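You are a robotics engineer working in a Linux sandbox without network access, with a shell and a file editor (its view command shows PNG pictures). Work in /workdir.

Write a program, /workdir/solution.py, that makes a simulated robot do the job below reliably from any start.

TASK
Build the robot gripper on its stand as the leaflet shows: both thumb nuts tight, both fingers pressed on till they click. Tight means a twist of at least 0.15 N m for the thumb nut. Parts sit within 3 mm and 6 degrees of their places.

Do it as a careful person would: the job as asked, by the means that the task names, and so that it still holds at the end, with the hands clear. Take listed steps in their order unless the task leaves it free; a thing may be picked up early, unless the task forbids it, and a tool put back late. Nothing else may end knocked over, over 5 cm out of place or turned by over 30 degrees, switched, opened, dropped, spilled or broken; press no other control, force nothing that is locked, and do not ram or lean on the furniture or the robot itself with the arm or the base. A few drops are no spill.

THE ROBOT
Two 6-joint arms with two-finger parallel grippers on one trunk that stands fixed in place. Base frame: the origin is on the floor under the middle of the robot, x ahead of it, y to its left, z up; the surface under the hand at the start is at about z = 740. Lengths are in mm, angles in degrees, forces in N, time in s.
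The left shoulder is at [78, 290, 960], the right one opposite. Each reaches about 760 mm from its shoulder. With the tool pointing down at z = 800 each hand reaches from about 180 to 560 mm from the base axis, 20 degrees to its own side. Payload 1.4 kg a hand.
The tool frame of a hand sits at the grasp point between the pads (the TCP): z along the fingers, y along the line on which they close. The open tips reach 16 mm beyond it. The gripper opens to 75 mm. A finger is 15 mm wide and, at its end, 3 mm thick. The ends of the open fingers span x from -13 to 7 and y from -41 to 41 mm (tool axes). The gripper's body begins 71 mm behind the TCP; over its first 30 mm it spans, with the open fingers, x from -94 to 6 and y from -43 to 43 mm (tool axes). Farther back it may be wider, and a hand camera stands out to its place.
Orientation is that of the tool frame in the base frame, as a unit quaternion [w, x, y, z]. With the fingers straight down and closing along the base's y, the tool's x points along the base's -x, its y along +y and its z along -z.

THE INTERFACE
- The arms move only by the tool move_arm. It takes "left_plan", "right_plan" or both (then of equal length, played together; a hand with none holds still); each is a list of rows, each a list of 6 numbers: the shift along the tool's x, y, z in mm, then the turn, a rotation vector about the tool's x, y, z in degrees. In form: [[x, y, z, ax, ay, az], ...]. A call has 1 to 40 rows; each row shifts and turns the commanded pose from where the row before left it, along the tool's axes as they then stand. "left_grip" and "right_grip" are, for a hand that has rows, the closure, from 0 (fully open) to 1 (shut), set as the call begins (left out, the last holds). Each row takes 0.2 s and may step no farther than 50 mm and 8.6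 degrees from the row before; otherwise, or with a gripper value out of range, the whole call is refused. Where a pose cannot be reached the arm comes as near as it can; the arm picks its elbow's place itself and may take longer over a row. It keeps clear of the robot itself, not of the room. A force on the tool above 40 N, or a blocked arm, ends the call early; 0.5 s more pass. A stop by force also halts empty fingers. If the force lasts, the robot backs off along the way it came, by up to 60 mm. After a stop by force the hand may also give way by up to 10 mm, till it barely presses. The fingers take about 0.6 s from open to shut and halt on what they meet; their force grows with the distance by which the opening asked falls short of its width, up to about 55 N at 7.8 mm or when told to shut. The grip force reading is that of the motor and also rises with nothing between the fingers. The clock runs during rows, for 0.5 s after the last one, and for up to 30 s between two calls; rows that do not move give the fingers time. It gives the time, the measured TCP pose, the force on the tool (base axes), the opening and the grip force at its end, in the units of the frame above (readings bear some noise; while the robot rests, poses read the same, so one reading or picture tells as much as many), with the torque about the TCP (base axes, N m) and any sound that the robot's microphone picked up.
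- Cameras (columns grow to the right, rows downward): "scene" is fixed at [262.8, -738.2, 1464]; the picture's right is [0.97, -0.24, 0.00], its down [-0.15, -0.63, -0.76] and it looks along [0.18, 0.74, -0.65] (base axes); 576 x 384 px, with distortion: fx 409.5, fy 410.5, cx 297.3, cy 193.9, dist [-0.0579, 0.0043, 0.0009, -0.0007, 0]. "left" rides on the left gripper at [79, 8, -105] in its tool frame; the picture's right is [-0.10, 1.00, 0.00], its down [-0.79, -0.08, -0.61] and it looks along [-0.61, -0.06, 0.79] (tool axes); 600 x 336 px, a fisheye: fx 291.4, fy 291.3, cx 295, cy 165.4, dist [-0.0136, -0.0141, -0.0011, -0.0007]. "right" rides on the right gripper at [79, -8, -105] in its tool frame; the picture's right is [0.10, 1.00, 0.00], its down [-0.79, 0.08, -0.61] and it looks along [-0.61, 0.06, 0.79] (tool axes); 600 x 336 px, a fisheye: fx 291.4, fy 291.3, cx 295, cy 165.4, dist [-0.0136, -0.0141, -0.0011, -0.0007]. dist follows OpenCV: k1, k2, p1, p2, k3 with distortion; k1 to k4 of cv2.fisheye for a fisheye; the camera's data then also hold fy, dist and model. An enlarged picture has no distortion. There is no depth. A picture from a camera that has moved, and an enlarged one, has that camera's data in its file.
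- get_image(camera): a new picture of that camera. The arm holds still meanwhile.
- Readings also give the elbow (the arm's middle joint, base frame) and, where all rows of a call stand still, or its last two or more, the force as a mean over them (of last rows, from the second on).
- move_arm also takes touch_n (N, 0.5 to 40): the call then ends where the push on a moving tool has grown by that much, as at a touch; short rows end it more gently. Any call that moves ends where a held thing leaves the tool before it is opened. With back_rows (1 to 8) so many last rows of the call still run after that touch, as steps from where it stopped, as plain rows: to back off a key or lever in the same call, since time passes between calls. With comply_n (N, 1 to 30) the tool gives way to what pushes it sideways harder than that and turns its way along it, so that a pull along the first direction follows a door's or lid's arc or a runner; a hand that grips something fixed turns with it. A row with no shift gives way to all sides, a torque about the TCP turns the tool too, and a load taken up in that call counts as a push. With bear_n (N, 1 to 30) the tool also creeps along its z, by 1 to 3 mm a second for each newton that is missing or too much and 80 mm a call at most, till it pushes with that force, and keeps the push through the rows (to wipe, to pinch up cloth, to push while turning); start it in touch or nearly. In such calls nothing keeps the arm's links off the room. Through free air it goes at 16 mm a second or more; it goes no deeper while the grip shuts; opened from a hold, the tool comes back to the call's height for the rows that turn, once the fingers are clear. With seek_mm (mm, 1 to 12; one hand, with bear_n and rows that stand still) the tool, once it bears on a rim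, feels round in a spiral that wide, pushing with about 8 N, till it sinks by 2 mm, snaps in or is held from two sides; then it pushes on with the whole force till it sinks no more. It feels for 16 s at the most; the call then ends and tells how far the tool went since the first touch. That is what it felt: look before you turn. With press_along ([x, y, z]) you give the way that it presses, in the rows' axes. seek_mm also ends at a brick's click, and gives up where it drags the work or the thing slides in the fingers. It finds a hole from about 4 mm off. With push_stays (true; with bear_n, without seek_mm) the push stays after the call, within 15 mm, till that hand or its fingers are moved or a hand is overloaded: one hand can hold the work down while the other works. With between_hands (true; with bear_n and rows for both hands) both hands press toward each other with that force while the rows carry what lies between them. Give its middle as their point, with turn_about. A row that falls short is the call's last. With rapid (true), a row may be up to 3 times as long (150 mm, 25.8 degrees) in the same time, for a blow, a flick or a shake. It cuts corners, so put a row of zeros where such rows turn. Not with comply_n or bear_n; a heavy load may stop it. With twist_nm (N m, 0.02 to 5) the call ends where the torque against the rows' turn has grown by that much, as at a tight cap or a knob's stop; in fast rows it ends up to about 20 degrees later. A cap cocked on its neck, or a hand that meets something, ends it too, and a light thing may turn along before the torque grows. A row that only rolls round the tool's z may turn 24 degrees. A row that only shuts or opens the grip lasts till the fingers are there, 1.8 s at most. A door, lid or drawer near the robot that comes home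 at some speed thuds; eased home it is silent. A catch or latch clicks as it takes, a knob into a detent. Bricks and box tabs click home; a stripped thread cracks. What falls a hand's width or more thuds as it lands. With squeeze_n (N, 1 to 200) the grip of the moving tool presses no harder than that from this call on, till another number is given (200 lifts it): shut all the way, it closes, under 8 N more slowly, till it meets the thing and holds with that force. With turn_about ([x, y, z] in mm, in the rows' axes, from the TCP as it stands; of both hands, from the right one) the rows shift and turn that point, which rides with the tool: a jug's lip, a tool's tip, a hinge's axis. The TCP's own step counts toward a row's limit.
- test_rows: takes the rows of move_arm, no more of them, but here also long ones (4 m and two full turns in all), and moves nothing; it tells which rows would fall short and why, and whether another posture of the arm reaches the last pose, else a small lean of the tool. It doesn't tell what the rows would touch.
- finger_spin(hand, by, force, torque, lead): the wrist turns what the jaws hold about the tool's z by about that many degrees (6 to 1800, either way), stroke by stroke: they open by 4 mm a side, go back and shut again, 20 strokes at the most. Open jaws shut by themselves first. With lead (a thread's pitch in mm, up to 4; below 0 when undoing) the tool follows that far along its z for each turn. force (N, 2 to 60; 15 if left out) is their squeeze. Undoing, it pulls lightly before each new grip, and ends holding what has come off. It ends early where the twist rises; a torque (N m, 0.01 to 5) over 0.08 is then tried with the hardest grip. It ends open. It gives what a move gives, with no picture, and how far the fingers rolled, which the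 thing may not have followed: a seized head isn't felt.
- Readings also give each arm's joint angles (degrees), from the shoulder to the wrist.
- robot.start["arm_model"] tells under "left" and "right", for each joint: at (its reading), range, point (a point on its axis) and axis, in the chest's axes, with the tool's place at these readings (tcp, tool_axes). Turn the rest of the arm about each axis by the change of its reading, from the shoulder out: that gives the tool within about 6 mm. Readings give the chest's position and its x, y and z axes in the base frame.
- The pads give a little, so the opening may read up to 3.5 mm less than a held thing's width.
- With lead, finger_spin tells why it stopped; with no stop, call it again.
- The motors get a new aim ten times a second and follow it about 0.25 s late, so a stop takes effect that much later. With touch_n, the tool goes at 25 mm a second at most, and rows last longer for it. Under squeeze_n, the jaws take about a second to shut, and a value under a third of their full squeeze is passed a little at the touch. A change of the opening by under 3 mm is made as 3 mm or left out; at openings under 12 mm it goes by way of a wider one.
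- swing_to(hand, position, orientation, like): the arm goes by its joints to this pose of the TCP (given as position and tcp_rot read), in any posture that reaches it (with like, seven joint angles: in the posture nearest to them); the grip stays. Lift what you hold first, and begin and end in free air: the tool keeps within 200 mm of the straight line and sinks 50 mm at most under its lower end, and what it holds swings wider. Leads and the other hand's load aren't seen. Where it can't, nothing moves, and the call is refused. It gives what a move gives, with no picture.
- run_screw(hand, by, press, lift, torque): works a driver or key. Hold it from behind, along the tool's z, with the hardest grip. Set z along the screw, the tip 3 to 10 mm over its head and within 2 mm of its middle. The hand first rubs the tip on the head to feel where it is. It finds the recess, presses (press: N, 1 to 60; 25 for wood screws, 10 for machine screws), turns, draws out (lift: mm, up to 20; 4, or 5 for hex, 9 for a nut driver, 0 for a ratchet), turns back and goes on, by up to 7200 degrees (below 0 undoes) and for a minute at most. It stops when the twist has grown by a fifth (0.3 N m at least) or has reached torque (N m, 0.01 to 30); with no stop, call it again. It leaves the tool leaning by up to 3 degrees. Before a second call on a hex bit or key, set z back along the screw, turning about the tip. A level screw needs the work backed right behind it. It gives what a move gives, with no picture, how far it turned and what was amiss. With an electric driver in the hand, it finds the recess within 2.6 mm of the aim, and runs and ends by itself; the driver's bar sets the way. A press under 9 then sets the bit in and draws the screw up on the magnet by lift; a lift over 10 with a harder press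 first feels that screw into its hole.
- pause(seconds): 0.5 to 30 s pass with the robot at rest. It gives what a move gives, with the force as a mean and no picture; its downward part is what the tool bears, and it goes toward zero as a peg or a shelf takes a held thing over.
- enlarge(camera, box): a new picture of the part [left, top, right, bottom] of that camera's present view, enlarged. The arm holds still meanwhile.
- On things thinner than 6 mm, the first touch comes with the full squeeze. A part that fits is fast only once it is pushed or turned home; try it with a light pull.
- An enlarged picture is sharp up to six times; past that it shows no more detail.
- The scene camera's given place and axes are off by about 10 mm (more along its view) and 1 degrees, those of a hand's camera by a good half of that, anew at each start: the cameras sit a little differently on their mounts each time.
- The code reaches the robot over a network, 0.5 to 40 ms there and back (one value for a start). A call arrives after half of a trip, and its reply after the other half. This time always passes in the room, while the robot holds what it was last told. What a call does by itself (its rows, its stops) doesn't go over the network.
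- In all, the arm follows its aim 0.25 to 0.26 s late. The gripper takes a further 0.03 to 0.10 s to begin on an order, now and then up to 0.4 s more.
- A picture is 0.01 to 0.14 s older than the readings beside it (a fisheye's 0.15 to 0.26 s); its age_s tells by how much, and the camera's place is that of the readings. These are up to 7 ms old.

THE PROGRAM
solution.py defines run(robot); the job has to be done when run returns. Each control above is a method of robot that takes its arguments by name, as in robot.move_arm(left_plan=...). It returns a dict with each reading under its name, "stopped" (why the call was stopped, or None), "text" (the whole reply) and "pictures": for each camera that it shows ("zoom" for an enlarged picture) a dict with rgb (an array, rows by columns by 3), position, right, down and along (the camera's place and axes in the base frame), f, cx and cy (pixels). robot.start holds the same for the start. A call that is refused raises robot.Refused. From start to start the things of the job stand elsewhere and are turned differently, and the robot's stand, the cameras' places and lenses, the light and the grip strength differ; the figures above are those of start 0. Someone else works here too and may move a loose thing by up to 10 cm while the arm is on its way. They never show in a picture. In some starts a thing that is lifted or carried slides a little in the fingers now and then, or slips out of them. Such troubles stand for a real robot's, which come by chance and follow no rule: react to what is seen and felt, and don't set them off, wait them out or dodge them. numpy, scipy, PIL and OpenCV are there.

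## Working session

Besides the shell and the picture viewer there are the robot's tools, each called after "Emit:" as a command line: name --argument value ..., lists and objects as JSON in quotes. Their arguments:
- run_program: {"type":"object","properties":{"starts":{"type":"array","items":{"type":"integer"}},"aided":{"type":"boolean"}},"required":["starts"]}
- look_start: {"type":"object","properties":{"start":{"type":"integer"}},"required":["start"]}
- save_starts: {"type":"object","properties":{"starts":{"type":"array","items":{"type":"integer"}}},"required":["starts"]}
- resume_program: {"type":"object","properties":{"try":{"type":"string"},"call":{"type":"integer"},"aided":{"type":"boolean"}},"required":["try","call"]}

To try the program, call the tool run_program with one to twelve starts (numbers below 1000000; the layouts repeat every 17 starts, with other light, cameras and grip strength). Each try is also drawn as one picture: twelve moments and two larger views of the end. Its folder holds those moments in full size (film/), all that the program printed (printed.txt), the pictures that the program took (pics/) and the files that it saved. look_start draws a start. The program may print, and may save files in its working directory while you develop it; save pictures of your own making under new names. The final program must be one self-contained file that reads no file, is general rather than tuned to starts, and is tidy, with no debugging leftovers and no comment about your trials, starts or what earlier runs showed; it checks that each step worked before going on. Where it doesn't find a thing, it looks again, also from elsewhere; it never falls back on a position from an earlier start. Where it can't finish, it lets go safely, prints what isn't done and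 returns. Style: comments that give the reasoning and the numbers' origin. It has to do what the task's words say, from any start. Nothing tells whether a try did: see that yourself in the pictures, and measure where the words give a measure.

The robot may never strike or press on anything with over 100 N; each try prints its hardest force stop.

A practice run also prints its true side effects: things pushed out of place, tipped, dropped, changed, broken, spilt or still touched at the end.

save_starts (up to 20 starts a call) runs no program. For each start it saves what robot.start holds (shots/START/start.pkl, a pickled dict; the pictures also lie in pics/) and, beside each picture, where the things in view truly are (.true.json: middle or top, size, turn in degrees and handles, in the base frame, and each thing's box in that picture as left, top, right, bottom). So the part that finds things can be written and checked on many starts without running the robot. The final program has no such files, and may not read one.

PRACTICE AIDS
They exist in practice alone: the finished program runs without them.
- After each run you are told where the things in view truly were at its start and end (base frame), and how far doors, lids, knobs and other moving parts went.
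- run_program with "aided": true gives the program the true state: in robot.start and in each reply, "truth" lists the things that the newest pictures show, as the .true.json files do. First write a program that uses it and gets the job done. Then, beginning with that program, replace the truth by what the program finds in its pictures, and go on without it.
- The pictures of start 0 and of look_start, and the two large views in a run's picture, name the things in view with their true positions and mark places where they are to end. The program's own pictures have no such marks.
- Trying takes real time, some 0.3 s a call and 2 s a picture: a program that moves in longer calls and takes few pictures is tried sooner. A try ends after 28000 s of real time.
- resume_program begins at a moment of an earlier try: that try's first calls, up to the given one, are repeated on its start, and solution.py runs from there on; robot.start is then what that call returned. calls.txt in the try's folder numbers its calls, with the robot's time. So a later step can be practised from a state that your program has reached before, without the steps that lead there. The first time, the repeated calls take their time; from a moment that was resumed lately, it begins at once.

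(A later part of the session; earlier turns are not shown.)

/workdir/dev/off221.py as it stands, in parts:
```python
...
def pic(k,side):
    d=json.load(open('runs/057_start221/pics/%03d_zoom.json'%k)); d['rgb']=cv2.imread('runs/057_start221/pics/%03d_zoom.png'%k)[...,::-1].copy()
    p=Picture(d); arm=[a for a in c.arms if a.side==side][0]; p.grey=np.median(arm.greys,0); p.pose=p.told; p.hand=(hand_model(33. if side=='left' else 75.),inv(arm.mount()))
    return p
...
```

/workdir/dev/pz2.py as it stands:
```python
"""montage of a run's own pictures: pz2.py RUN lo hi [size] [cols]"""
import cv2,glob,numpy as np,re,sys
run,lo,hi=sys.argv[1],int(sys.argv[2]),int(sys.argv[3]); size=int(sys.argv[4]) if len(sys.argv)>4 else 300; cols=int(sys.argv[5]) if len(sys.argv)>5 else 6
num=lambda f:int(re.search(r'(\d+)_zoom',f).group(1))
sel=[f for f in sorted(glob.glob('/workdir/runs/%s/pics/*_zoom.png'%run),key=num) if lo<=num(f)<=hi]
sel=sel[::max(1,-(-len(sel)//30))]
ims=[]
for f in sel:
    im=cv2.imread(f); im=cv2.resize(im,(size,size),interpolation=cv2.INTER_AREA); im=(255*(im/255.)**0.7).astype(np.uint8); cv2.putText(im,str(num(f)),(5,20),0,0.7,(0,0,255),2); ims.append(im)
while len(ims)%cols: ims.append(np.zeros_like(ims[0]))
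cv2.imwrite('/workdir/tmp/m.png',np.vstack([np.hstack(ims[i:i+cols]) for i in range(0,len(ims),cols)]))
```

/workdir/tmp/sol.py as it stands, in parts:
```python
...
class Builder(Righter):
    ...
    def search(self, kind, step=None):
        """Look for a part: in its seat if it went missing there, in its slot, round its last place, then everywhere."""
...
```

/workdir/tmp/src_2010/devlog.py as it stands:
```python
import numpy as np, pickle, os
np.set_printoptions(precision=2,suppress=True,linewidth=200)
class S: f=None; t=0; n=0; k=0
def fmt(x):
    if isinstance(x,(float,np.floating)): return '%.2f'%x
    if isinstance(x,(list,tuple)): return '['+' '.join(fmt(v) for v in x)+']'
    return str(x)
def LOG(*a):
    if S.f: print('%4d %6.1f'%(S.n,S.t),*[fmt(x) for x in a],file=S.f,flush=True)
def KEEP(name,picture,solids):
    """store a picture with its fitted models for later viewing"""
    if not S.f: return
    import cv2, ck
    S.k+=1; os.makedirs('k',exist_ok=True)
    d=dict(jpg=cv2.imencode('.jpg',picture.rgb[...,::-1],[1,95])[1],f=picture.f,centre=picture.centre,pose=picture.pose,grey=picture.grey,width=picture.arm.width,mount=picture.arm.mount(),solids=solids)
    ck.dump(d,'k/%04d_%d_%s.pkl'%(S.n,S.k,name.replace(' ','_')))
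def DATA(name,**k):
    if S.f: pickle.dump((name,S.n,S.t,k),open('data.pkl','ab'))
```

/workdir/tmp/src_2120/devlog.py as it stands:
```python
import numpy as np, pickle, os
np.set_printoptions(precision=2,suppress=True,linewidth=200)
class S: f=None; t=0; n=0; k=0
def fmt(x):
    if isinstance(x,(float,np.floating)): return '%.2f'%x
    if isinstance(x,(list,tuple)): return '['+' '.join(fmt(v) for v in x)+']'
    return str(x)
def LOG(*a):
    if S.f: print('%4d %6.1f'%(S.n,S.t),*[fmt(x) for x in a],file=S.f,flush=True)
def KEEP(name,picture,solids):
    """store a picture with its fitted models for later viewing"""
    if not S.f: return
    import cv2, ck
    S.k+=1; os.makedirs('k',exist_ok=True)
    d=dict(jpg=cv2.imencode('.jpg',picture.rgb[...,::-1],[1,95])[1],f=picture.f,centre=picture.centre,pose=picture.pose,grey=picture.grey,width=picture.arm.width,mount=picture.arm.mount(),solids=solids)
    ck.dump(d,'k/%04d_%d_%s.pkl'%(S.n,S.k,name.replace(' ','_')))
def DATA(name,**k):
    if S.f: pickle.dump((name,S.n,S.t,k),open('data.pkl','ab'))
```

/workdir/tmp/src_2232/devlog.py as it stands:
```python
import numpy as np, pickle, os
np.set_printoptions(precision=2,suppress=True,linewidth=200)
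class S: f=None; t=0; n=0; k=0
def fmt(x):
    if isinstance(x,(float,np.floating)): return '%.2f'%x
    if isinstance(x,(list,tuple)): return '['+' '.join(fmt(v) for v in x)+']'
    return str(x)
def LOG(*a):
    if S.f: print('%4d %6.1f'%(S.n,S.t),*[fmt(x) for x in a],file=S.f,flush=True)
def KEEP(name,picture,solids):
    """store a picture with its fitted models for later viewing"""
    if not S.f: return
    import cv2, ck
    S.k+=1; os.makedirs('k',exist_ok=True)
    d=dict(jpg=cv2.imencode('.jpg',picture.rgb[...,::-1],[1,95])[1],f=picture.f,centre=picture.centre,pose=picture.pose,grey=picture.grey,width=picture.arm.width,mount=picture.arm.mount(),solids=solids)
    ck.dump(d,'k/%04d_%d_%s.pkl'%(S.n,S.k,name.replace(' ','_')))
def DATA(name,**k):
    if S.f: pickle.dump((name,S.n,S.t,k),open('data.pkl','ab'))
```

View /workdir/tmp/m.png

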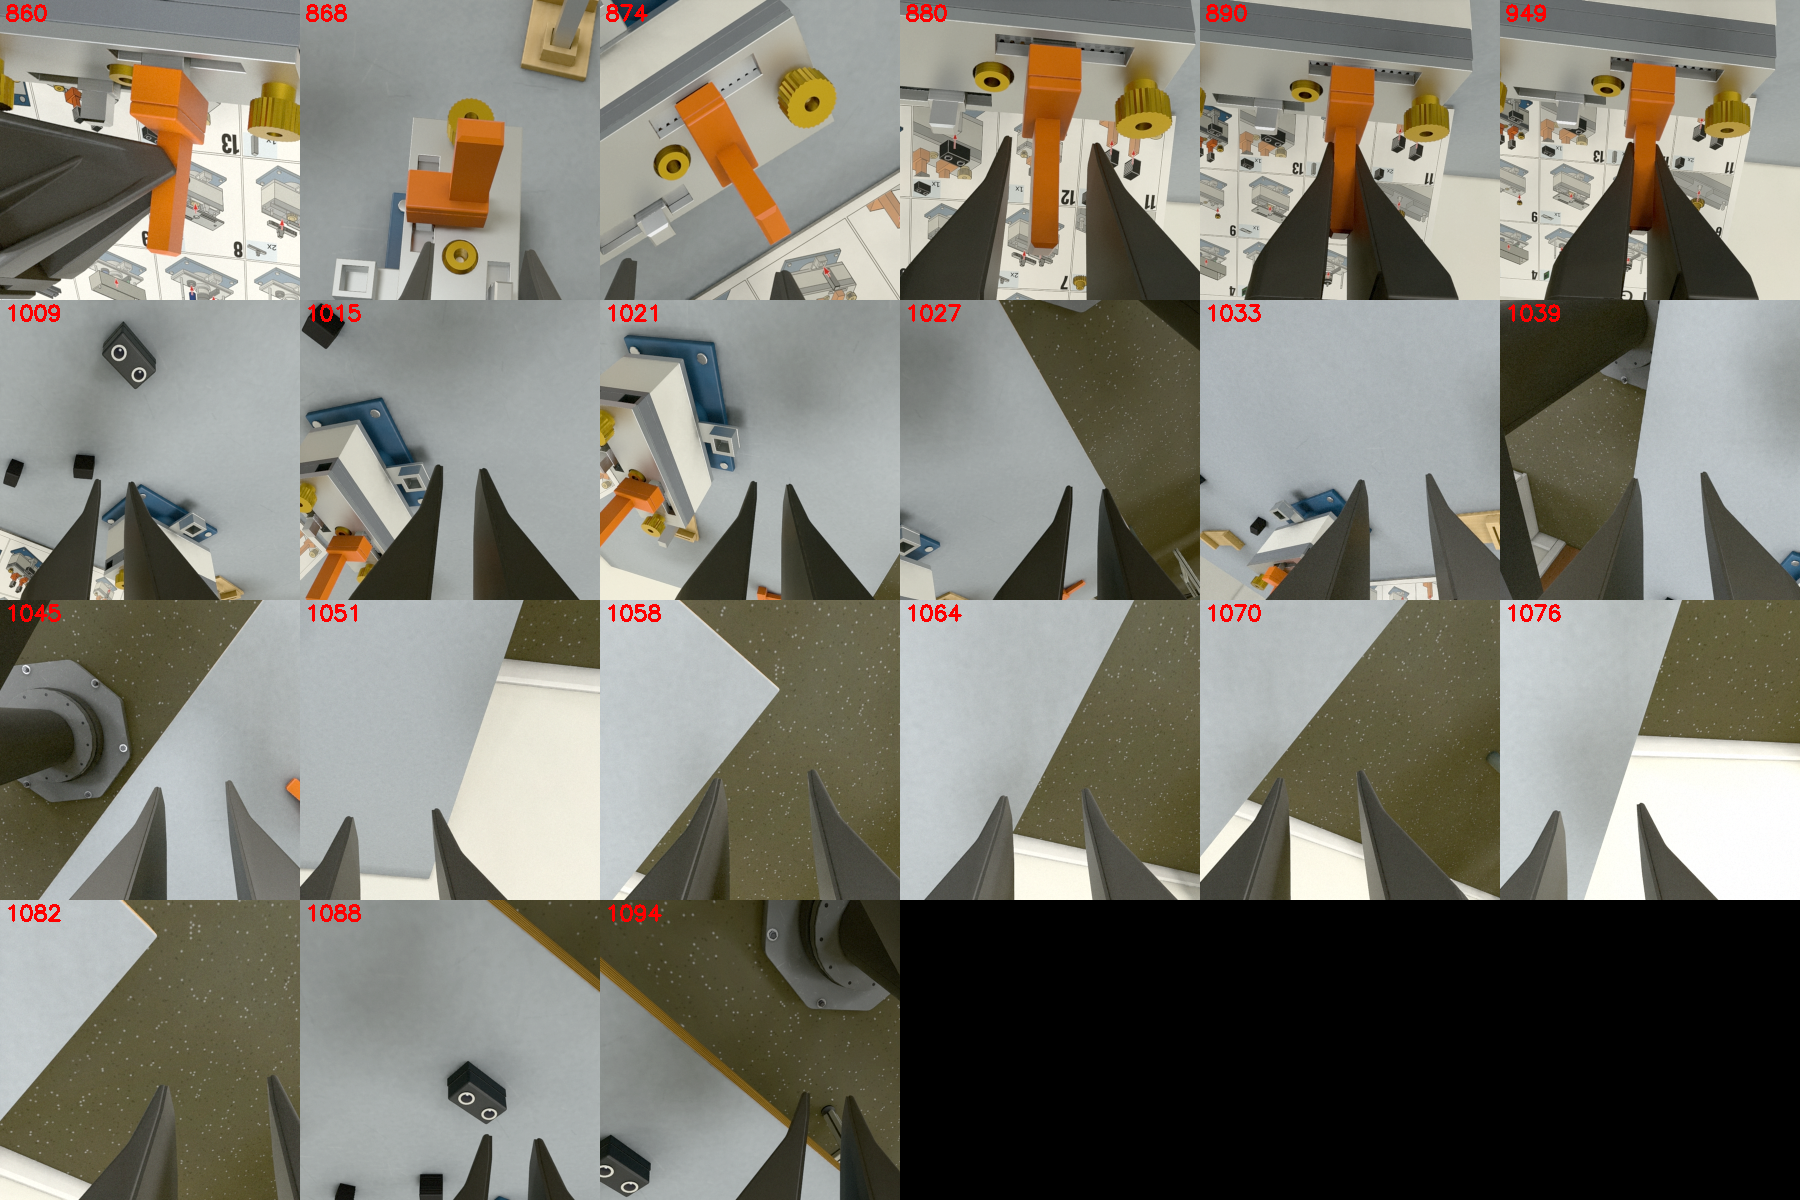

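```bash
cd /workdir; python dev/pz2.py 060_start245 774 834 400 5; cp tmp/m.png tmp/m1.png;  python dev/pz2.py 060_start245 840 892 400 5; cp tmp/m.png tmp/m2.png; cat src/k_tilt.py
```

```text
from k_screw import *


# ----------------------------------------------------------------------------------------------
# Righting the fingers. A finger with its pad overhangs its rack, and tips inward by the 4 degrees
# that the rack's play allows, which is 5 mm at the pad. It stands upright only once the rack lies
# against the channel's inner wall, where friction holds it.
# ----------------------------------------------------------------------------------------------

PAD_OPENING = 52.0  # clears a pad that is 6 mm off its place by 8 mm
RACK_TEETH = np.array([0, 0, -57.0])  # their height in a pad's frame


class Righter(Screwer):
    def __init__(self, robot):
        super().__init__(robot)
        self.rightings = 0

    def near_enough(self, miss):
        """The task allows a pad 3 mm, and two cameras measure to about 0.5. The aim is 1.5 at first; as each
        grip may also make things worse, it is eased grip by grip."""
        return norm(miss) <= min(1.5 + 0.1 * self.rightings, 2.2)

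    def map_upright(self, step):
        """Put a pad, its finger and its rack on the map as upright, wherever they are along the channel."""
        slid = shift(*self.slide(step.on, self.placed[step.on]))
        for lower in (step.on.on, step.on, step):
            self.placed[lower].pose = slid @ lower.nominal(self)

    def pad_miss(self, cameras, step):
        """Look how far a pad's middle is off its place, with its finger: along the channel, and inward."""
        self.map_upright(step)
        self.observe(cameras, self.placed[step], step, 0.7, 25)
        miss = apply(inv(step.nominal(self)) @ step.seat(self), PAD.model.middle)[:2]
        LOG('FINAL', PAD_STEPS.index(step), miss, delta_of(inv(step.on.on.nominal(self)) @ self.placed[step.on.on].pose), self.offset(self.placed[step], step)[1])  # dev
        return miss

    def flank_pad(self, step):
        """Bring a hand's open jaws to both sides of a pad, across the channel. Gives the cameras, that
        hand's first, and the tool's pose in the pad's frame."""
        self.map_upright(step)
        pad, across = self.placed[step], Holds([hold for hold in holds_of(PAD).found if abs(hold[0][1, 1]) > 0.9])
        _, h, site = self.easiest_grip(pad, pad.pose, across)
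        if not site:
            raise Stuck("no hand gets at the finger pad")
        arm, tool = site.arm, site.choice(h)[1]
        hold, backed = inv(pad.pose) @ tool, tool @ shift(0, 0, -STANDOFF)
        cameras = [arm] + self.post_watcher(arm, [tool, backed], pad, shift(0, 0, -15) @ pad.pose)
        arm.forget_fix()
        self.travel(arm, arm.chain.joints(backed), PAD_OPENING, rest=0)
        arm.find_aim()
        self.pad_miss(cameras, step)
        arm.glide(tool, 16, rest=2)
        return cameras, hold

    def bring_tips(self, arm, goal):
        """Bring the jaws' tips to within half a millimetre of a point, sideways."""
        for _ in range(3):
            tips = apply(arm.tool(), PINCH)
            if norm((goal - tips) / [0.5, 0.5, 2]) < 1:
                break
            arm.nudge(tips, np.r_[goal - tips, 0, 0, 0], np.array([0.4, 0.4, 1.5, 2, 2, 2]))

    def wedge(self, arm, step, hold, along):
        """Slide the pad in the jaws to a place along the channel, and push its rack to the wall. Gives how
        far inward of upright that leaves the pad."""
        place = step.nominal(self)
        miss = lambda: apply(inv(place) @ arm.tool() @ inv(hold), PAD.model.middle)[:2] - [along, 0]
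        for force in (1.5, 2.0, 3.0):  # N: the rack's friction is about 0.3, and that of the arm's joints hides 1
            if abs(miss()[0]) > 1:
                self.bring_tips(arm, apply(arm.tool(), PINCH) - miss()[0] * place[:3, 0])
            arm.push(apply(place, RACK_TEETH), force * place[:3, 1], 2)
            LOG(' pushed', force, miss(), arm.width)  # dev
            if abs(miss()[0]) < 1.2 and miss()[1] > 0.3:
                break
        self.placed[step.on].pose = shift(*(miss()[0] + along) * place[:3, 0]) @ step.on.nominal(self)
        return miss()[1]

    def right_finger(self, step):
        """Grip a pad with its finger tipped a little outward, and wedge its rack. The play between the parts
        lets the pad come in by some 4 mm meanwhile, less if the hand leans outward. It should end just inward
        of upright, since from outward the finger would fall back with a swing. Gives the pad's miss."""
        cameras, hold = self.flank_pad(step)
        arm, outward = cameras[0], 1.5
        miss = self.pad_miss(cameras, step)
        for _ in range(5):
            if self.near_enough(miss) or arm.lost_aim:
                break
            self.rightings += 1
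            tool = step.nominal(self) @ about(PAD.model.middle, np.array([miss[0], -2.4, 0, outward, 0, 0])) @ hold
            arm.glide(tool, 4)
            self.bring_tips(arm, apply(tool, PINCH))
            arm.wait(4, opening=0, squeeze_n=SQUEEZE)
            if arm.width < 18:
                arm.wait(8, PAD_OPENING)
                raise Halt("the jaws missed the finger pad")
            # The finger trails its pad by half a millimetre.
            inward = self.wedge(arm, step, hold, -0.5 * np.sign(miss[0]) * (abs(miss[0]) > 1.1))
            outward = np.clip(outward + inward - 1.4, -1, 7)
            arm.relax(2)
            arm.wait(8, PAD_OPENING)
            arm.find_aim()
            miss = self.pad_miss(cameras, step)
        self.retreat(arm)
        return miss
```

View /workdir/tmp/m1.png

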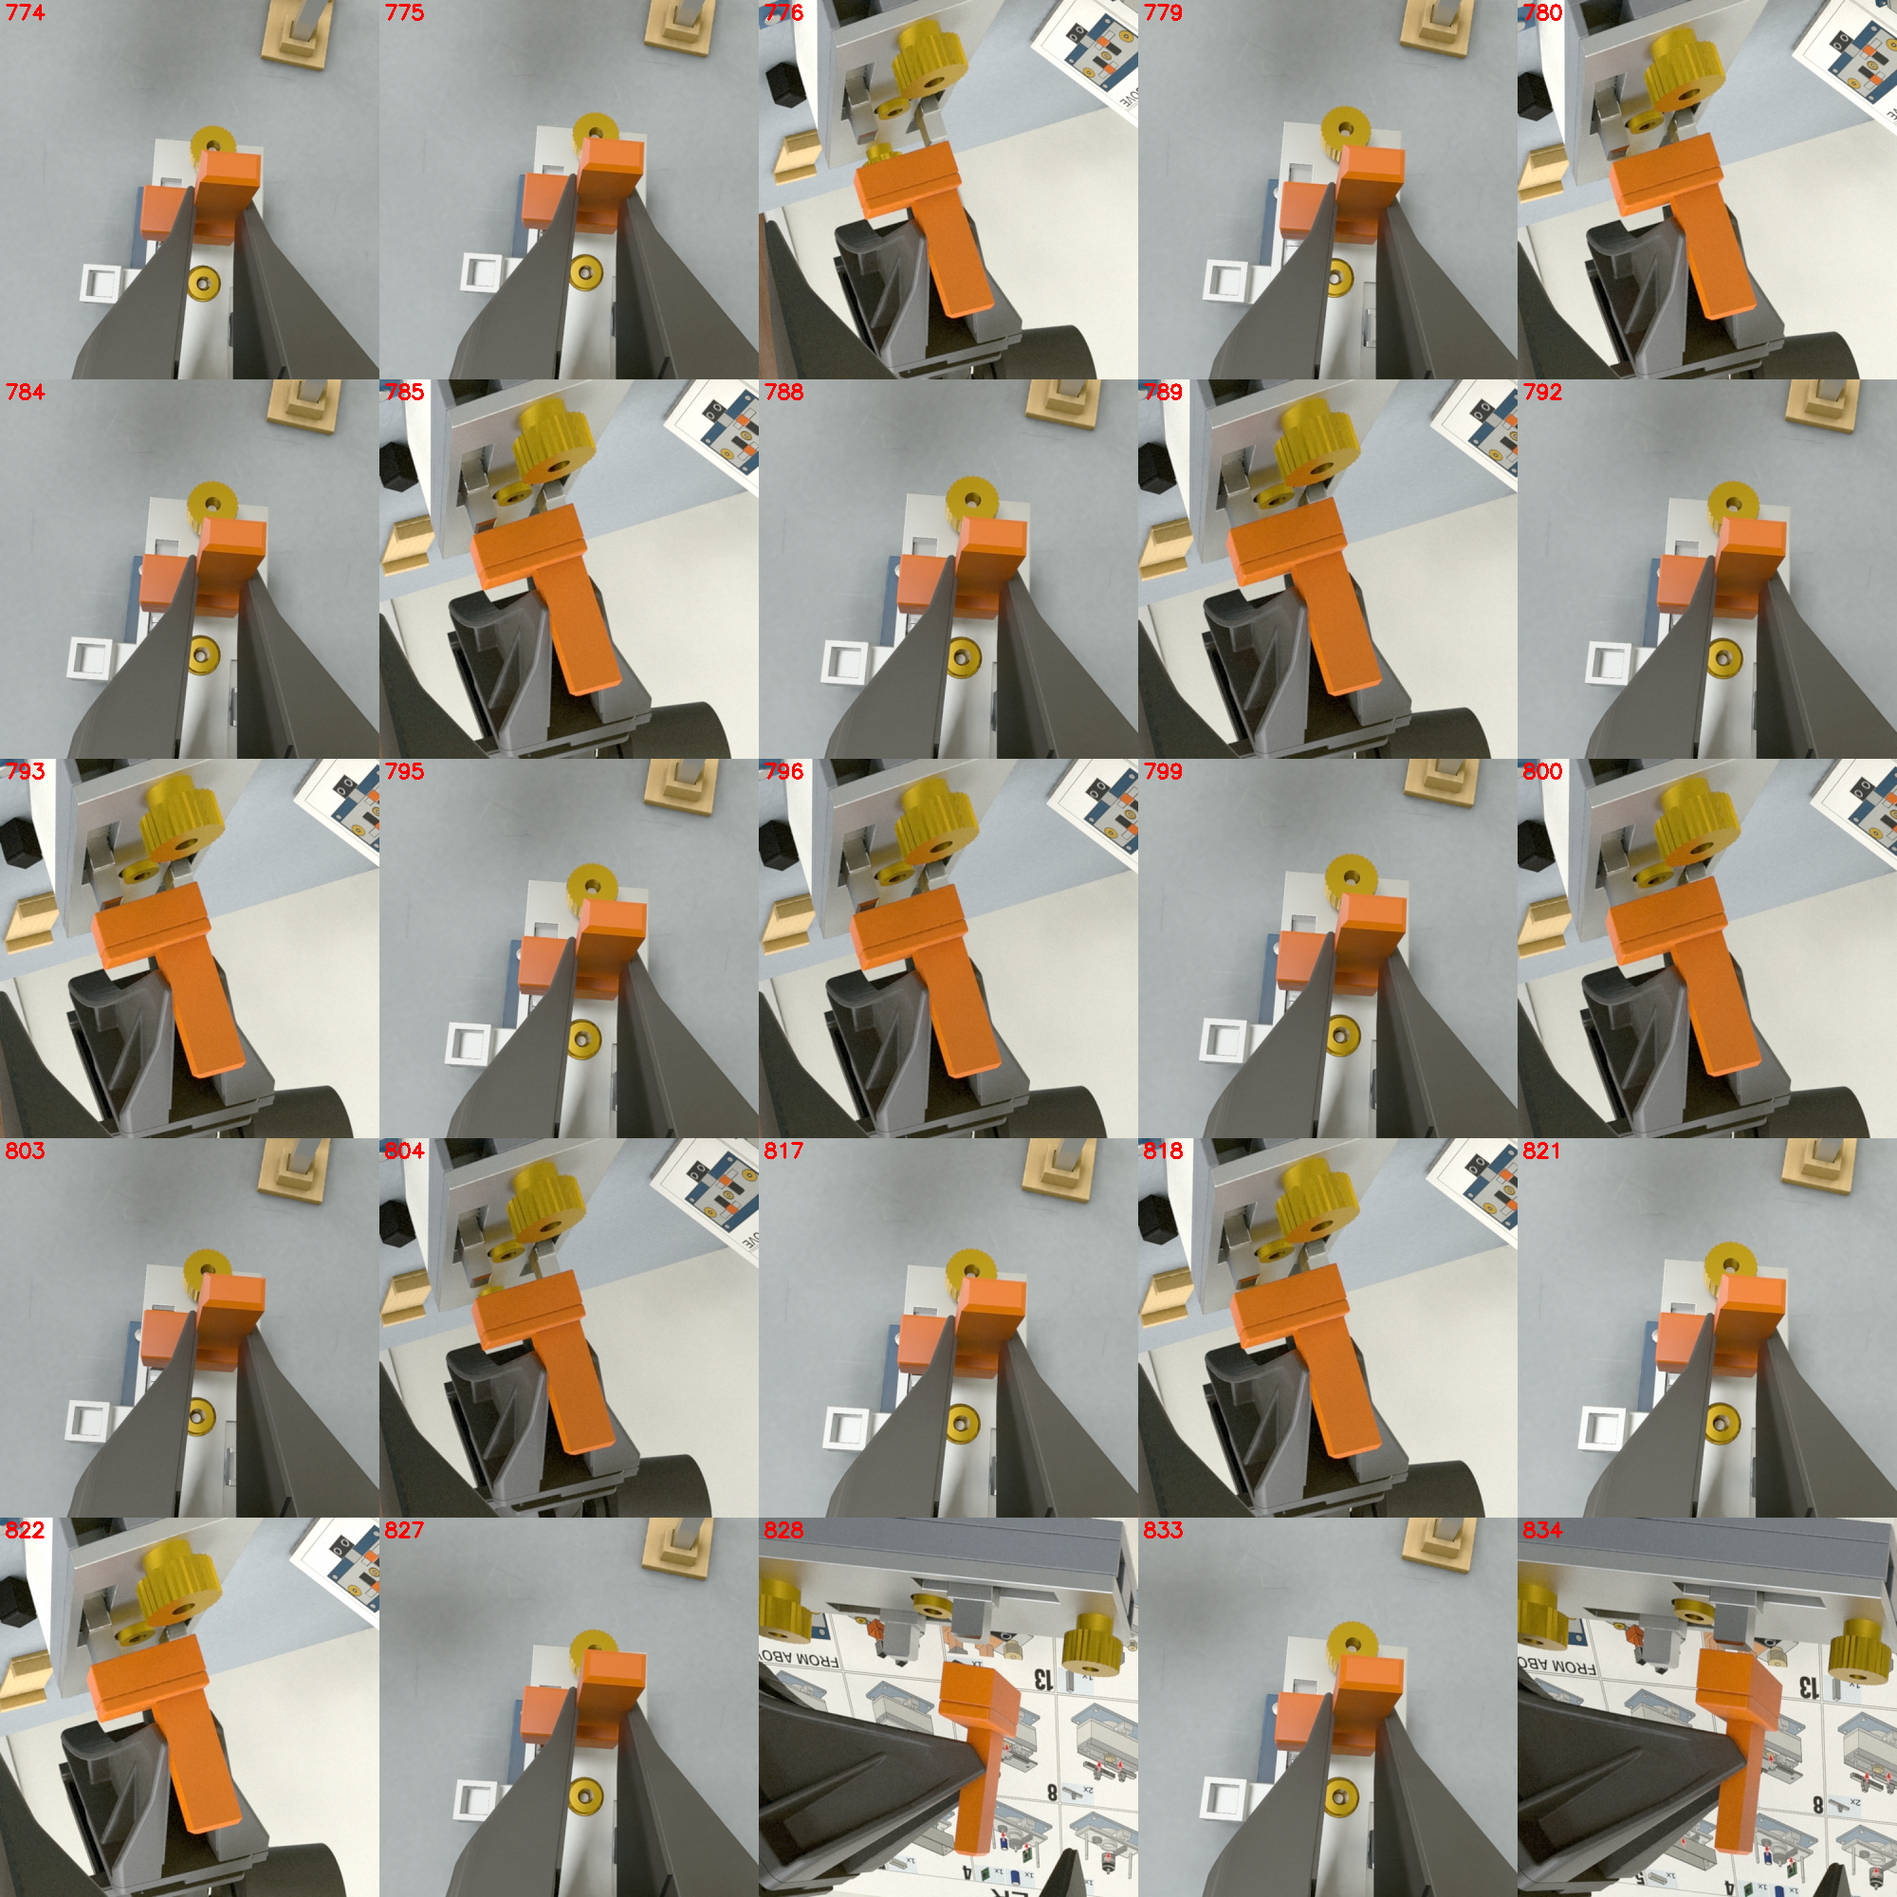

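View /workdir/tmp/m2.png

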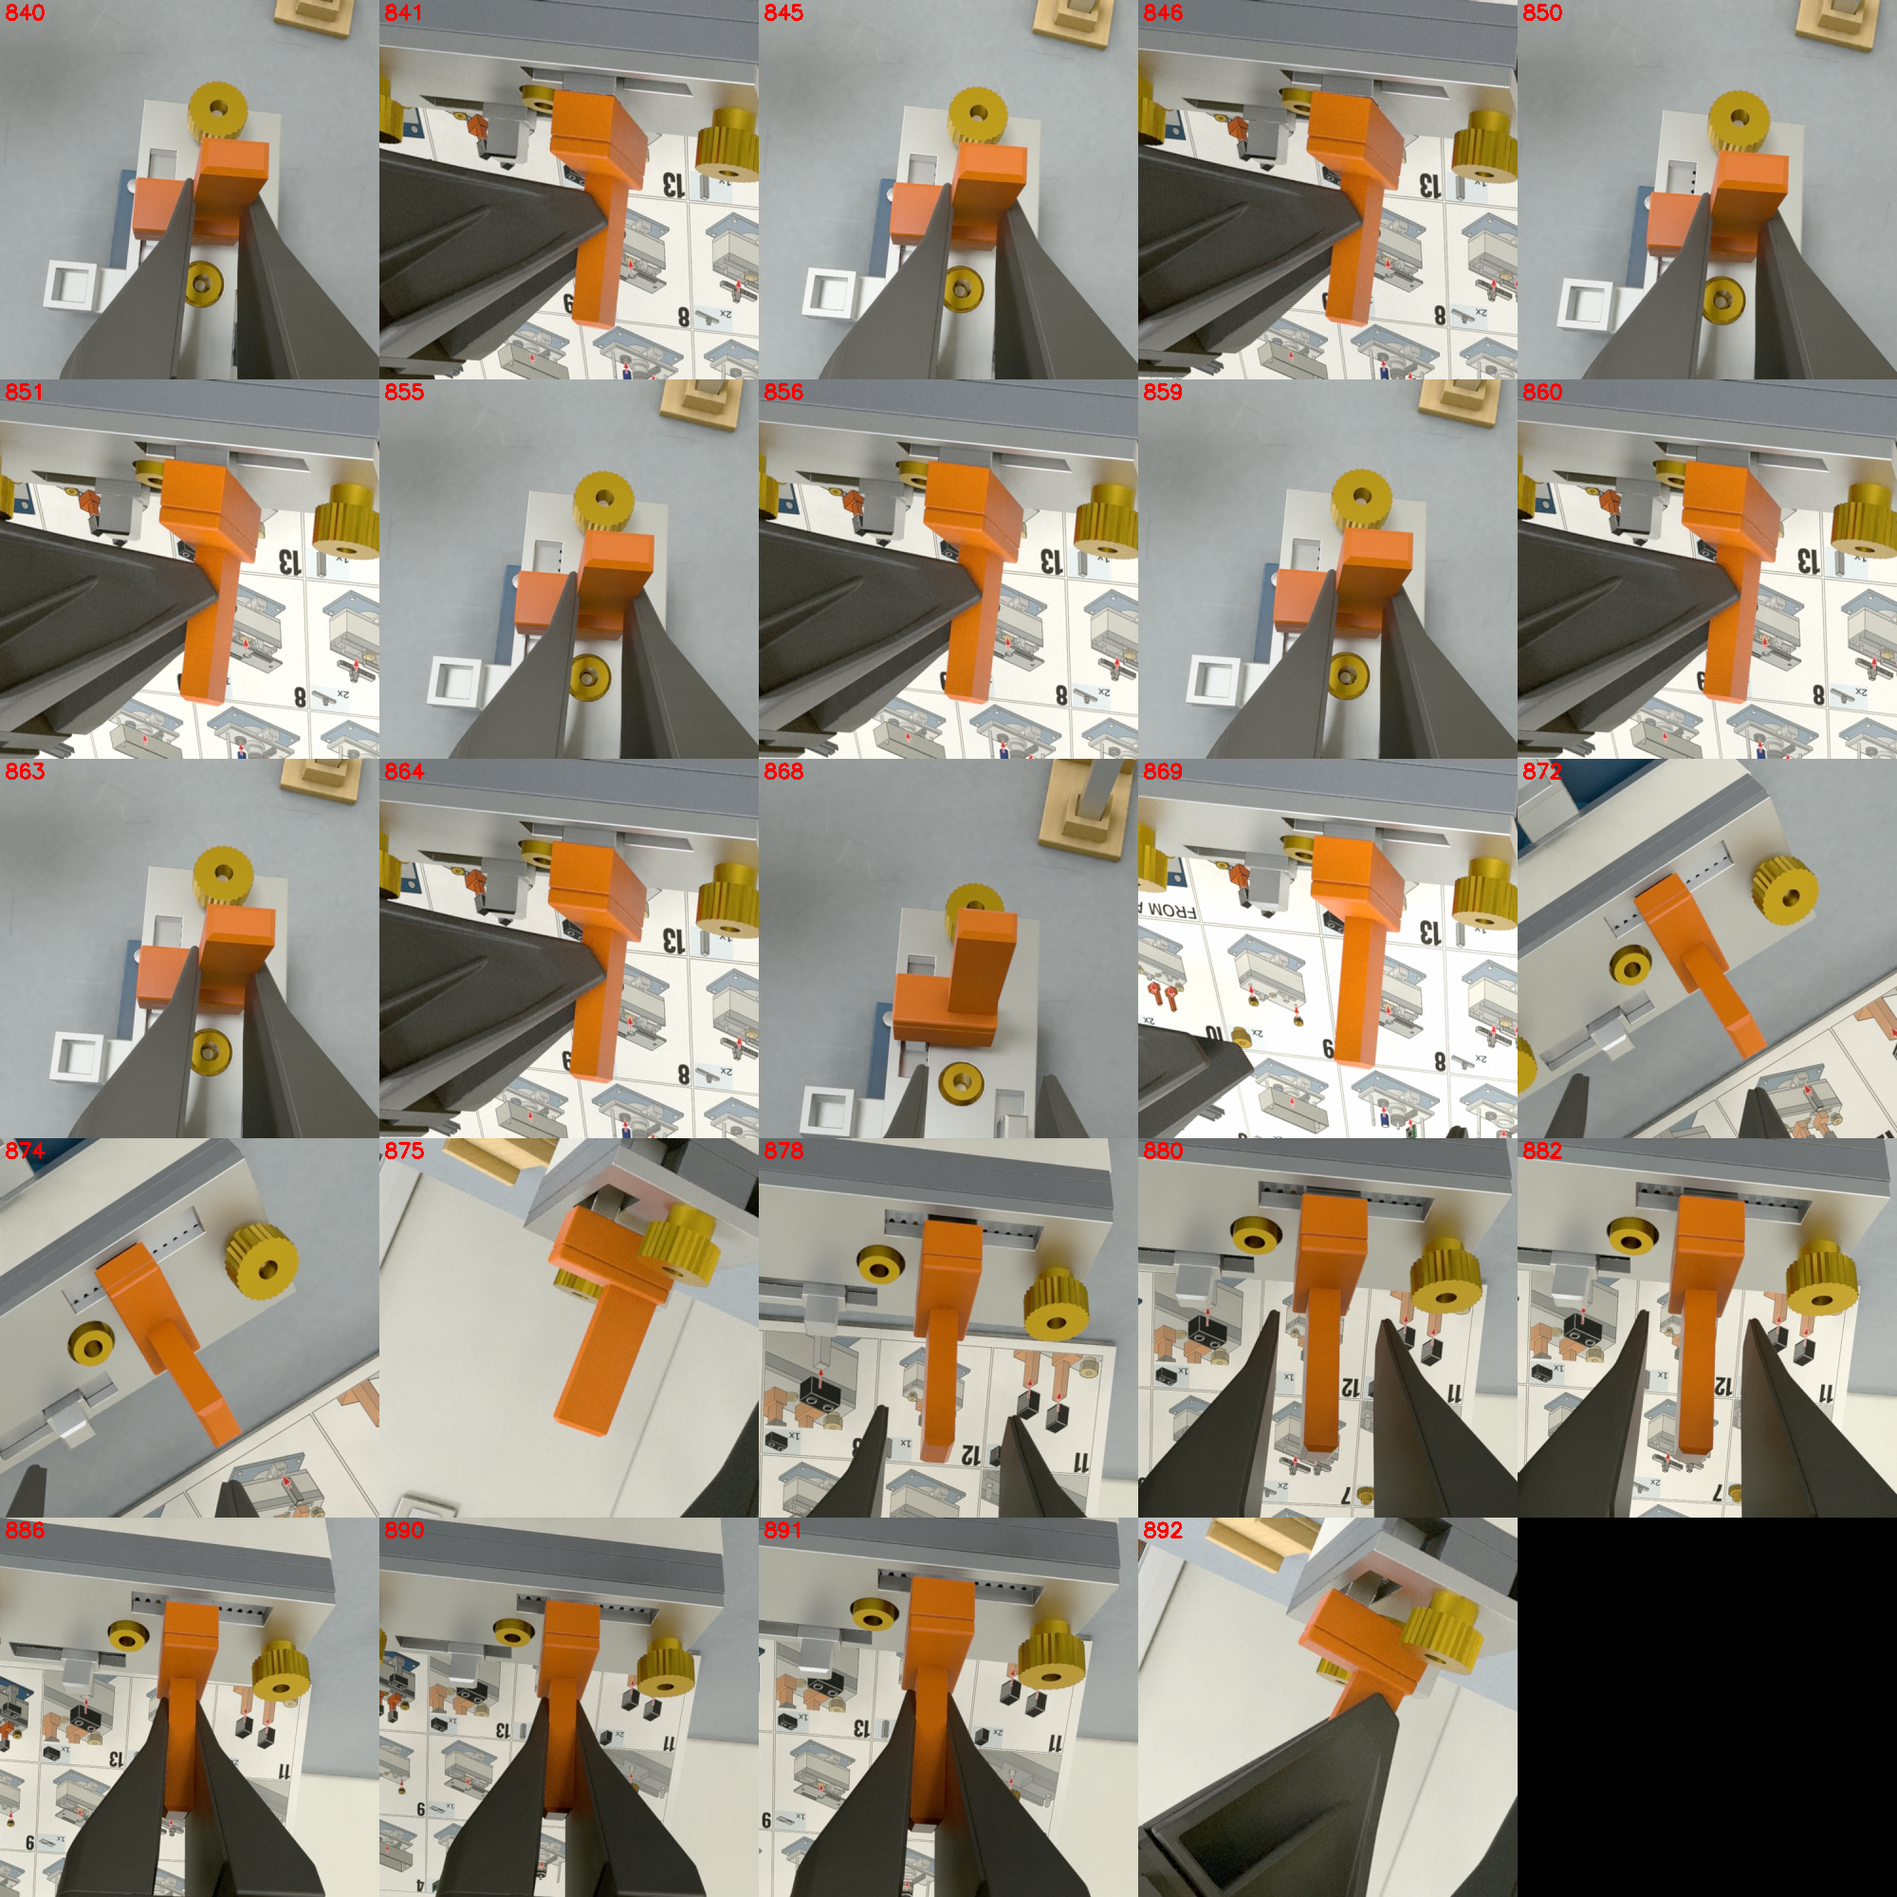

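```bash
cd /workdir; cat runs/060_start247/printed.txt; ls runs/060_start247/pics | grep zoom.png | sed 's/_zoom.png//' | sort -n | awk '$1>640' | tr '\n' ' '; python dev/pz2.py 060_start247 700 1472 300 6; cat dev/off221.py dev/rep221.py | head -120
```

```text
Stopped: something keeps the finger from lining up
Not done: finger, finger, finger pad, finger pad, mast, camera
641 647 648 663 665 667 669 671 673 676 678 681 683 686 690 691 692 695 696 701 702 705 706 710 711 716 717 734 735 753 754 768 769 792 794 797 802 803 804 807 808 810 811 815 816 820 821 825 826 829 830 834 835 837 839 840 844 846 849 854 855 856 908 909 914 915 919 920 924 925 929 930 933 934 944 951 953 955 959 964 965 966 969 970 974 981 983 985 987 990 996 997 998 1001 1002 1005 1006 1010 1011 1015 1016 1019 1020 1027 1028 1031 1032 1035 1036 1043 1044 1049 1050 1054 1055 1059 1060 1064 1065 1070 1071 1075 1076 1079 1080 1083 1084 1088 1089 1091 1093 1094 1096 1098 1099 1101 1103 1104 1106 1108 1111 1113 1116 1119 1128 1130 1133 1139 1140 1141 1144 1145 1149 1150 1153 1154 1158 1159 1163 1164 1168 1169 1174 1175 1180 1181 1187 1188 1189 1192 1193 1218 1219 1224 1225 1235 1236 1246 1247 1255 1256 1261 1262 1267 1268 1271 1272 1279 1280 1283 1284 1287 1288 1293 1294 1297 1298 1301 1302 1307 1308 1312 1313 1322 1323 1326 1327 1332 1333 1340 1341 1344 1345 1351 1359 1361 1363 1366 1369 1377 1379 1382 1386 1393 1395 1397 1400 1404 1405 1406 1409 1410 1438 1439 1440 1443 1444 1472 import sys; sys.path[:0]=['/workdir/src','/workdir/dev']
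from viz import *
from l_main import *
import ck,json
n,c=ck.load('runs/058_start221/ck_2.pkl')
def pic(k,side):
    d=json.load(open('runs/057_start221/pics/%03d_zoom.json'%k)); d['rgb']=cv2.imread('runs/057_start221/pics/%03d_zoom.png'%k)[...,::-1].copy()
    p=Picture(d); arm=[a for a in c.arms if a.side==side][0]; p.grey=np.median(arm.greys,0); p.pose=p.told; p.hand=(hand_model(33. if side=='left' else 75.),inv(arm.mount()))
    return p
fixed=c.assembly()
def reg(p,guess=None):
    back=inv(p.told if guess is None else guess@p.told); centre=apply(c.stand.pose,[-32,0,45])
    if guess is None:
        ch,_=best_shift(p,[(t.model,back@t.pose) for t in fixed],25*p.f/norm(apply(back,centre)),[p.hand],coarse=4); back=ch@back
    for _ in range(3):
        terms=[(p,t.model,[p.hand]+[(u.model,back@u.pose) for u in fixed if u is not t]) for t in fixed]
        r=fit(terms,lambda v:[back@about(centre,v)@t.pose for t in fixed],[8]*3+[3]*3,(24,12,6,3))
        back=back@about(centre,r.values)
    p.pose=inv(back); return r
if __name__=='__main__':
    ims=[]; ga=gb=None
    for a,b in ((195,196),(201,202),(208,209),(213,214),(218,219)):
        A,B=pic(a,'left'),pic(b,'right'); ra,rb=reg(A,ga),reg(B,gb); ga,gb=A.pose@inv(A.told),B.pose@inv(B.told)
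        seat=STEPS[2].seat(c); best=[]
        views=[(p,[p.hand]+[(u.model,inv(p.pose)@u.pose) for u in fixed]) for p in (A,B)]
        for h in ((50,) if a==195 else (14,6)):
            W=shift(0,0,h)@seat; m,s=best_place(views,[(BOARD.model,W)],12); W=shift(*m)@W
            for _ in range(2):
                r=fit([(p,BOARD.model,hd) for p,hd in views],lambda v:[inv(p.pose)@about(W[:3,3],v)@W for p in (A,B)],[2]*3+[4]*3,(16,8,3)); W=about(W[:3,3],r.values)@W
            best.append((r.share,W,r))
        s,W,r=max(best,key=lambda b:b[0])
        print(a,'%.2f %.2f'%(ra.share,rb.share),'board',np.round(r.shares,2),r.counts,W[:3,3]-seat[:3,3],turn_of(W[:3,:3]@seat[:3,:3].T),'in camera',(inv(A.pose)@W)[:3,3],'fix',apply(ga,W[:3,3])-W[:3,3],apply(gb,W[:3,3])-W[:3,3])
        for p in (A,B): ims.append(overlay(p,[(BOARD.model,inv(p.pose)@W)]+[(t.model,inv(p.pose)@t.pose) for t in fixed],0.7,gamma=0.8))
    mont(ims,4)
import sys; sys.path[:0]=['/workdir/src','/workdir/dev']
from off221 import *
import devlog,io,copy as cp,time
def stage(a,b,errs=(np.zeros(6),np.zeros(6))):
    n,c=ck.load('runs/058_start221/ck_2.pkl')
    A,B=pic(a,'left'),pic(b,'right'); reg(A); reg(B); truth=[A.pose,B.pose]
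    seat=STEPS[2].seat(c); thing=c.loose(BOARD)[0]
    for arm,p,w,e in zip(c.arms,(A,B),(33.,75.),errs):
        arm.read=arm.told.joints(p.told@inv(arm.told_mount)); arm.aim=arm.read.copy(); arm.width=w; arm.forget_fix()
        arm.chain=arm.chain.moved(about(seat[:3,3],e))
        def picture(centre,radius,arm=arm,p=p):
            p.arm=arm; p.pose=arm.camera(); return p
        arm.picture=picture
    W=pose(turn(np.array([1.57,-0.69,-0.49]))@seat[:3,:3],seat[:3,3]+[-5.48,-6.02,54.86])
    left=c.arms[0]; left.held=thing,left.mount()@inv(truth[0])@W; left.span=34
    return c,thing,truth,W
def miss(c,truth):
    p=STEPS[2].seat(c)[:3,3]
    return [(apply(a.camera()@inv(T),p)-p).round(1) for a,T in zip(c.arms,truth)]
if __name__=='__main__':
    c,thing,truth,W=stage(195,196); print('before',miss(c,truth))
    devlog.S.f=io.StringIO(); c.observe(c.arms,thing,STEPS[2],1.5); print(devlog.S.f.getvalue()); print('after',miss(c,truth),(c.where(thing)-W)[:3,3])
    rng=np.random.default_rng(0)
    for k in range(int(sys.argv[1])):
        errs=[np.r_[rng.normal(0,5,3),rng.normal(0,0.4,3)] for _ in range(2)]
        c,thing,truth,W=stage(195,196,errs); b=miss(c,truth); devlog.S.f=io.StringIO(); t0=time.time(); c.observe(c.arms,thing,STEPS[2],1.5)
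        print(b,'->',miss(c,truth),(c.where(thing)-W)[:3,3].round(1),round(time.time()-t0,1),flush=True)
        if '-v' in sys.argv: print(devlog.S.f.getvalue())
```

View /workdir/tmp/m.png

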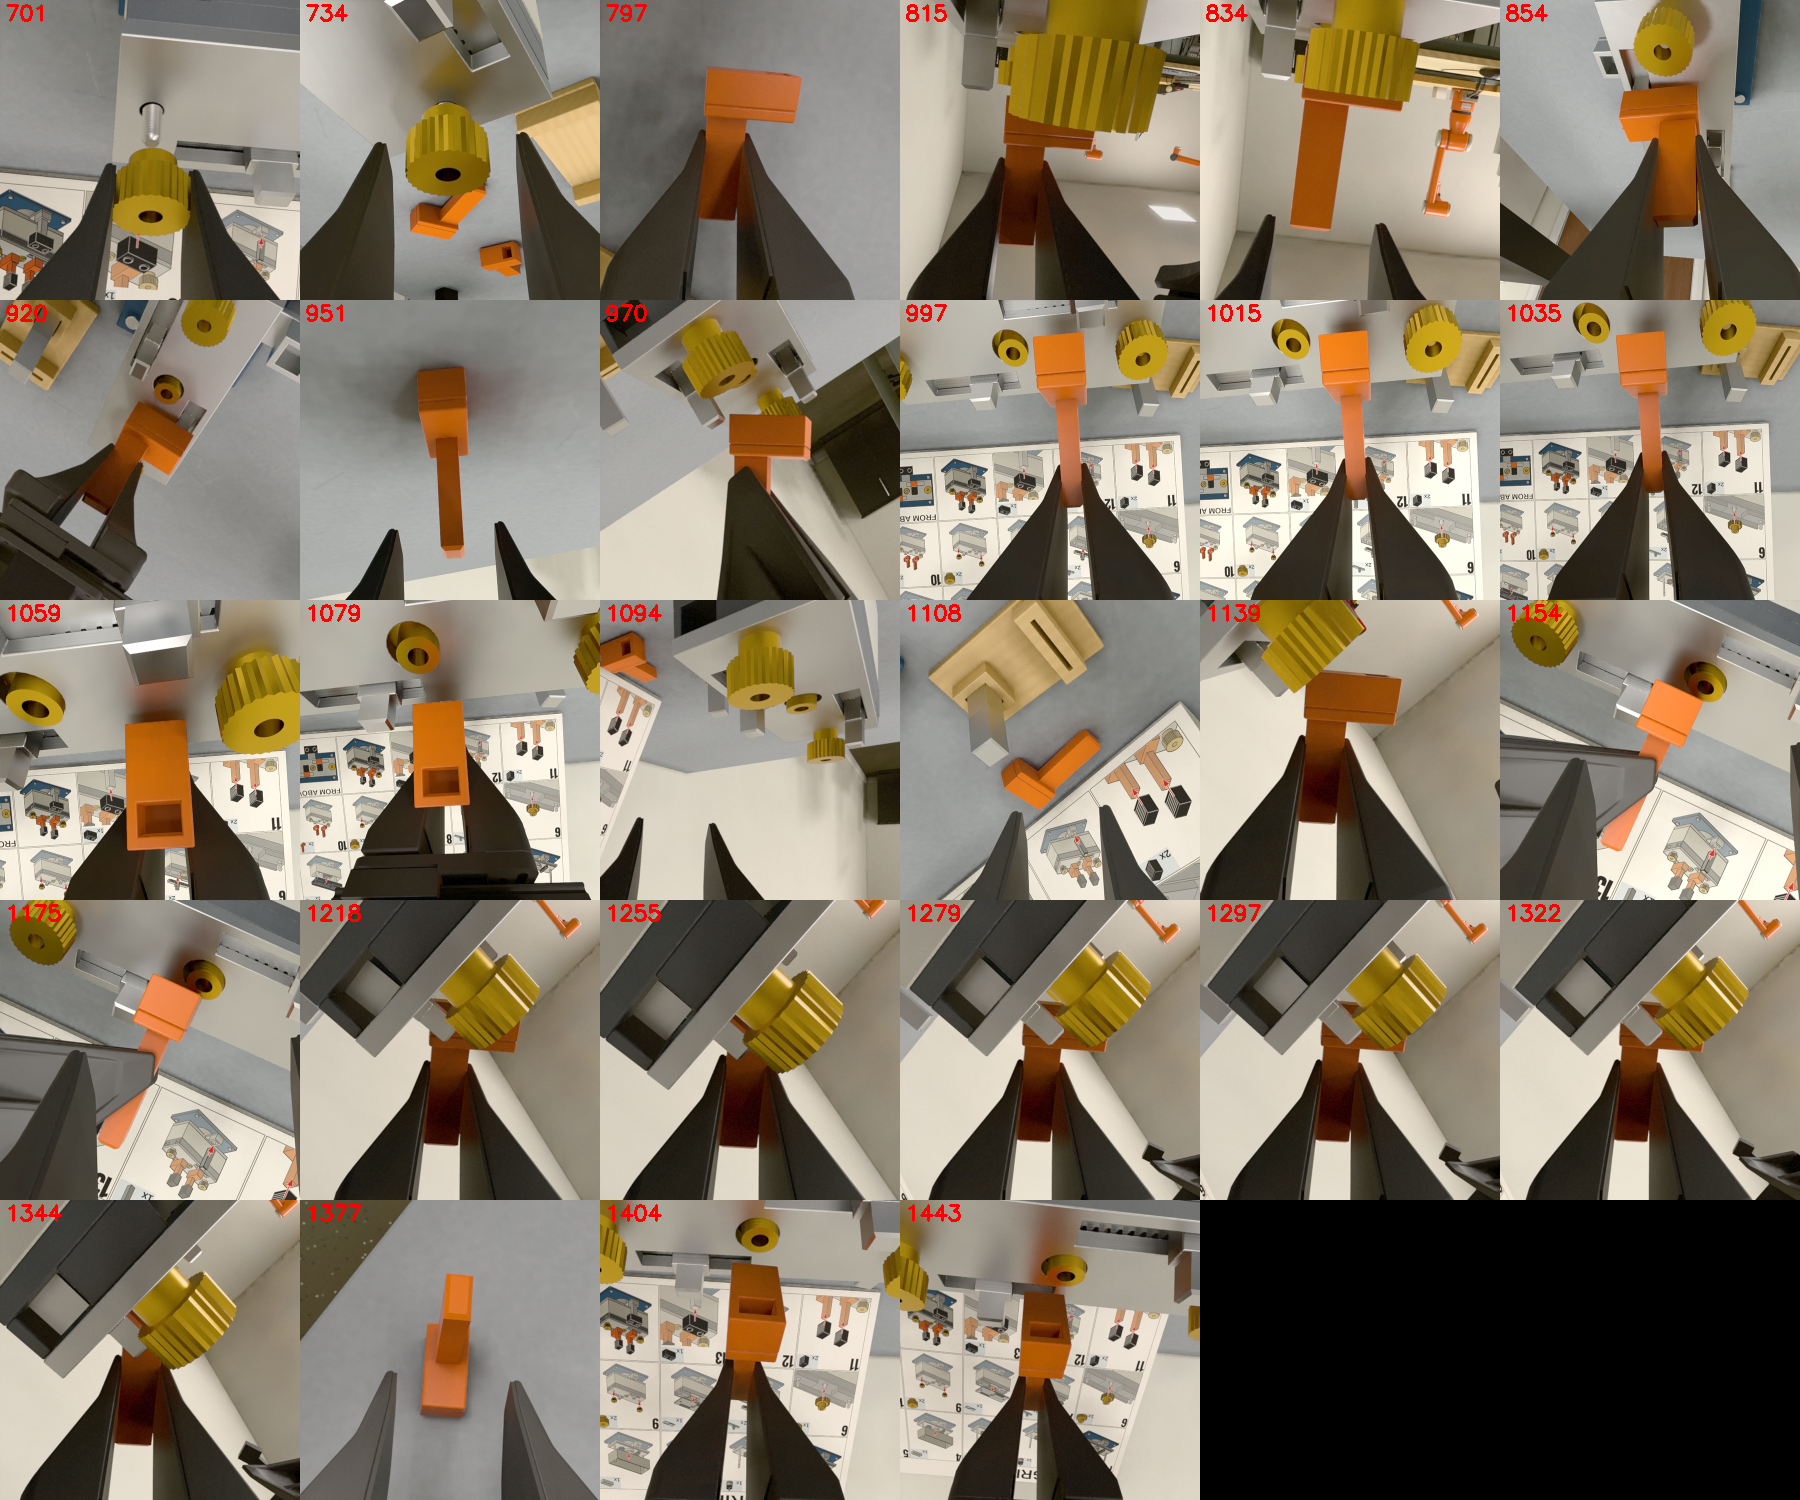

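```bash
cd /workdir; python dev/pz2.py 060_start247 802 915 380 5; python - <<'E'
import json,glob,re
# map picture numbers to calls
calls=[l.split() for l in open('/workdir/runs/060_start247/calls.txt')]
en=[c for c in calls if c[-1]=='enlarge']
pics=sorted(int(re.search(r'(\d+)_zoom',f).group(1)) for f in glob.glob('/workdir/runs/060_start247/pics/*_zoom.png'))
print(len(en),len(pics))
m={int(c[0]):p for c,p in zip(en,pics)}
lo=[k for k,p in m.items() if p==802][0]
print(' | '.join('%s %s %s%s'%(c[0],c[1],c[-1][:4],'='+str(m[int(c[0])]) if int(c[0]) in m else '') for c in calls[lo-3:lo+62]))
E
```

```text
460 460
746 1083.1 move | 747 1083.8 swin | 748 1083.9 enla=802 | 749 1084.4 enla=803 | 750 1084.4 enla=804 | 751 1086.1 move | 752 1086.8 move | 753 1086.9 enla=807 | 754 1086.9 enla=808 | 755 1089.2 move | 756 1089.2 enla=810 | 757 1089.3 enla=811 | 758 1090.8 move | 759 1091.9 move | 760 1093.1 move | 761 1093.1 enla=815 | 762 1093.1 enla=816 | 763 1095.0 move | 764 1096.1 move | 765 1097.0 move | 766 1097.1 enla=820 | 767 1097.1 enla=821 | 768 1099.0 move | 769 1100.7 move | 770 1102.0 move | 771 1102.0 enla=825 | 772 1102.1 enla=826 | 773 1104.3 move | 774 1105.0 move | 775 1105.0 enla=829 | 776 1105.1 enla=830 | 777 1107.2 move | 778 1108.4 move | 779 1110.3 move | 780 1110.3 enla=834 | 781 1110.4 enla=835 | 782 1115.2 move | 783 1115.2 enla=837 | 784 1118.7 move | 785 1118.7 enla=839 | 786 1118.7 enla=840 | 787 1123.7 move | 788 1126.9 move | 789 1127.7 swin | 790 1127.7 enla=844 | 791 1129.8 move | 792 1129.8 enla=846 | 793 1132.5 move | 794 1134.2 move | 795 1134.3 enla=849 | 796 1140.3 move | 797 1142.3 move | 798 1143.1 swin | 799 1143.1 enla=854 | 800 1143.9 enla=855 | 801 1143.9 enla=856 | 802 1147.2 move | 803 1148.0 move | 804 1149.3 move | 805 1150.2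 move | 806 1151.5 move | 807 1152.4 move | 808 1153.8 move | 809 1154.5 move | 810 1155.8 move
```

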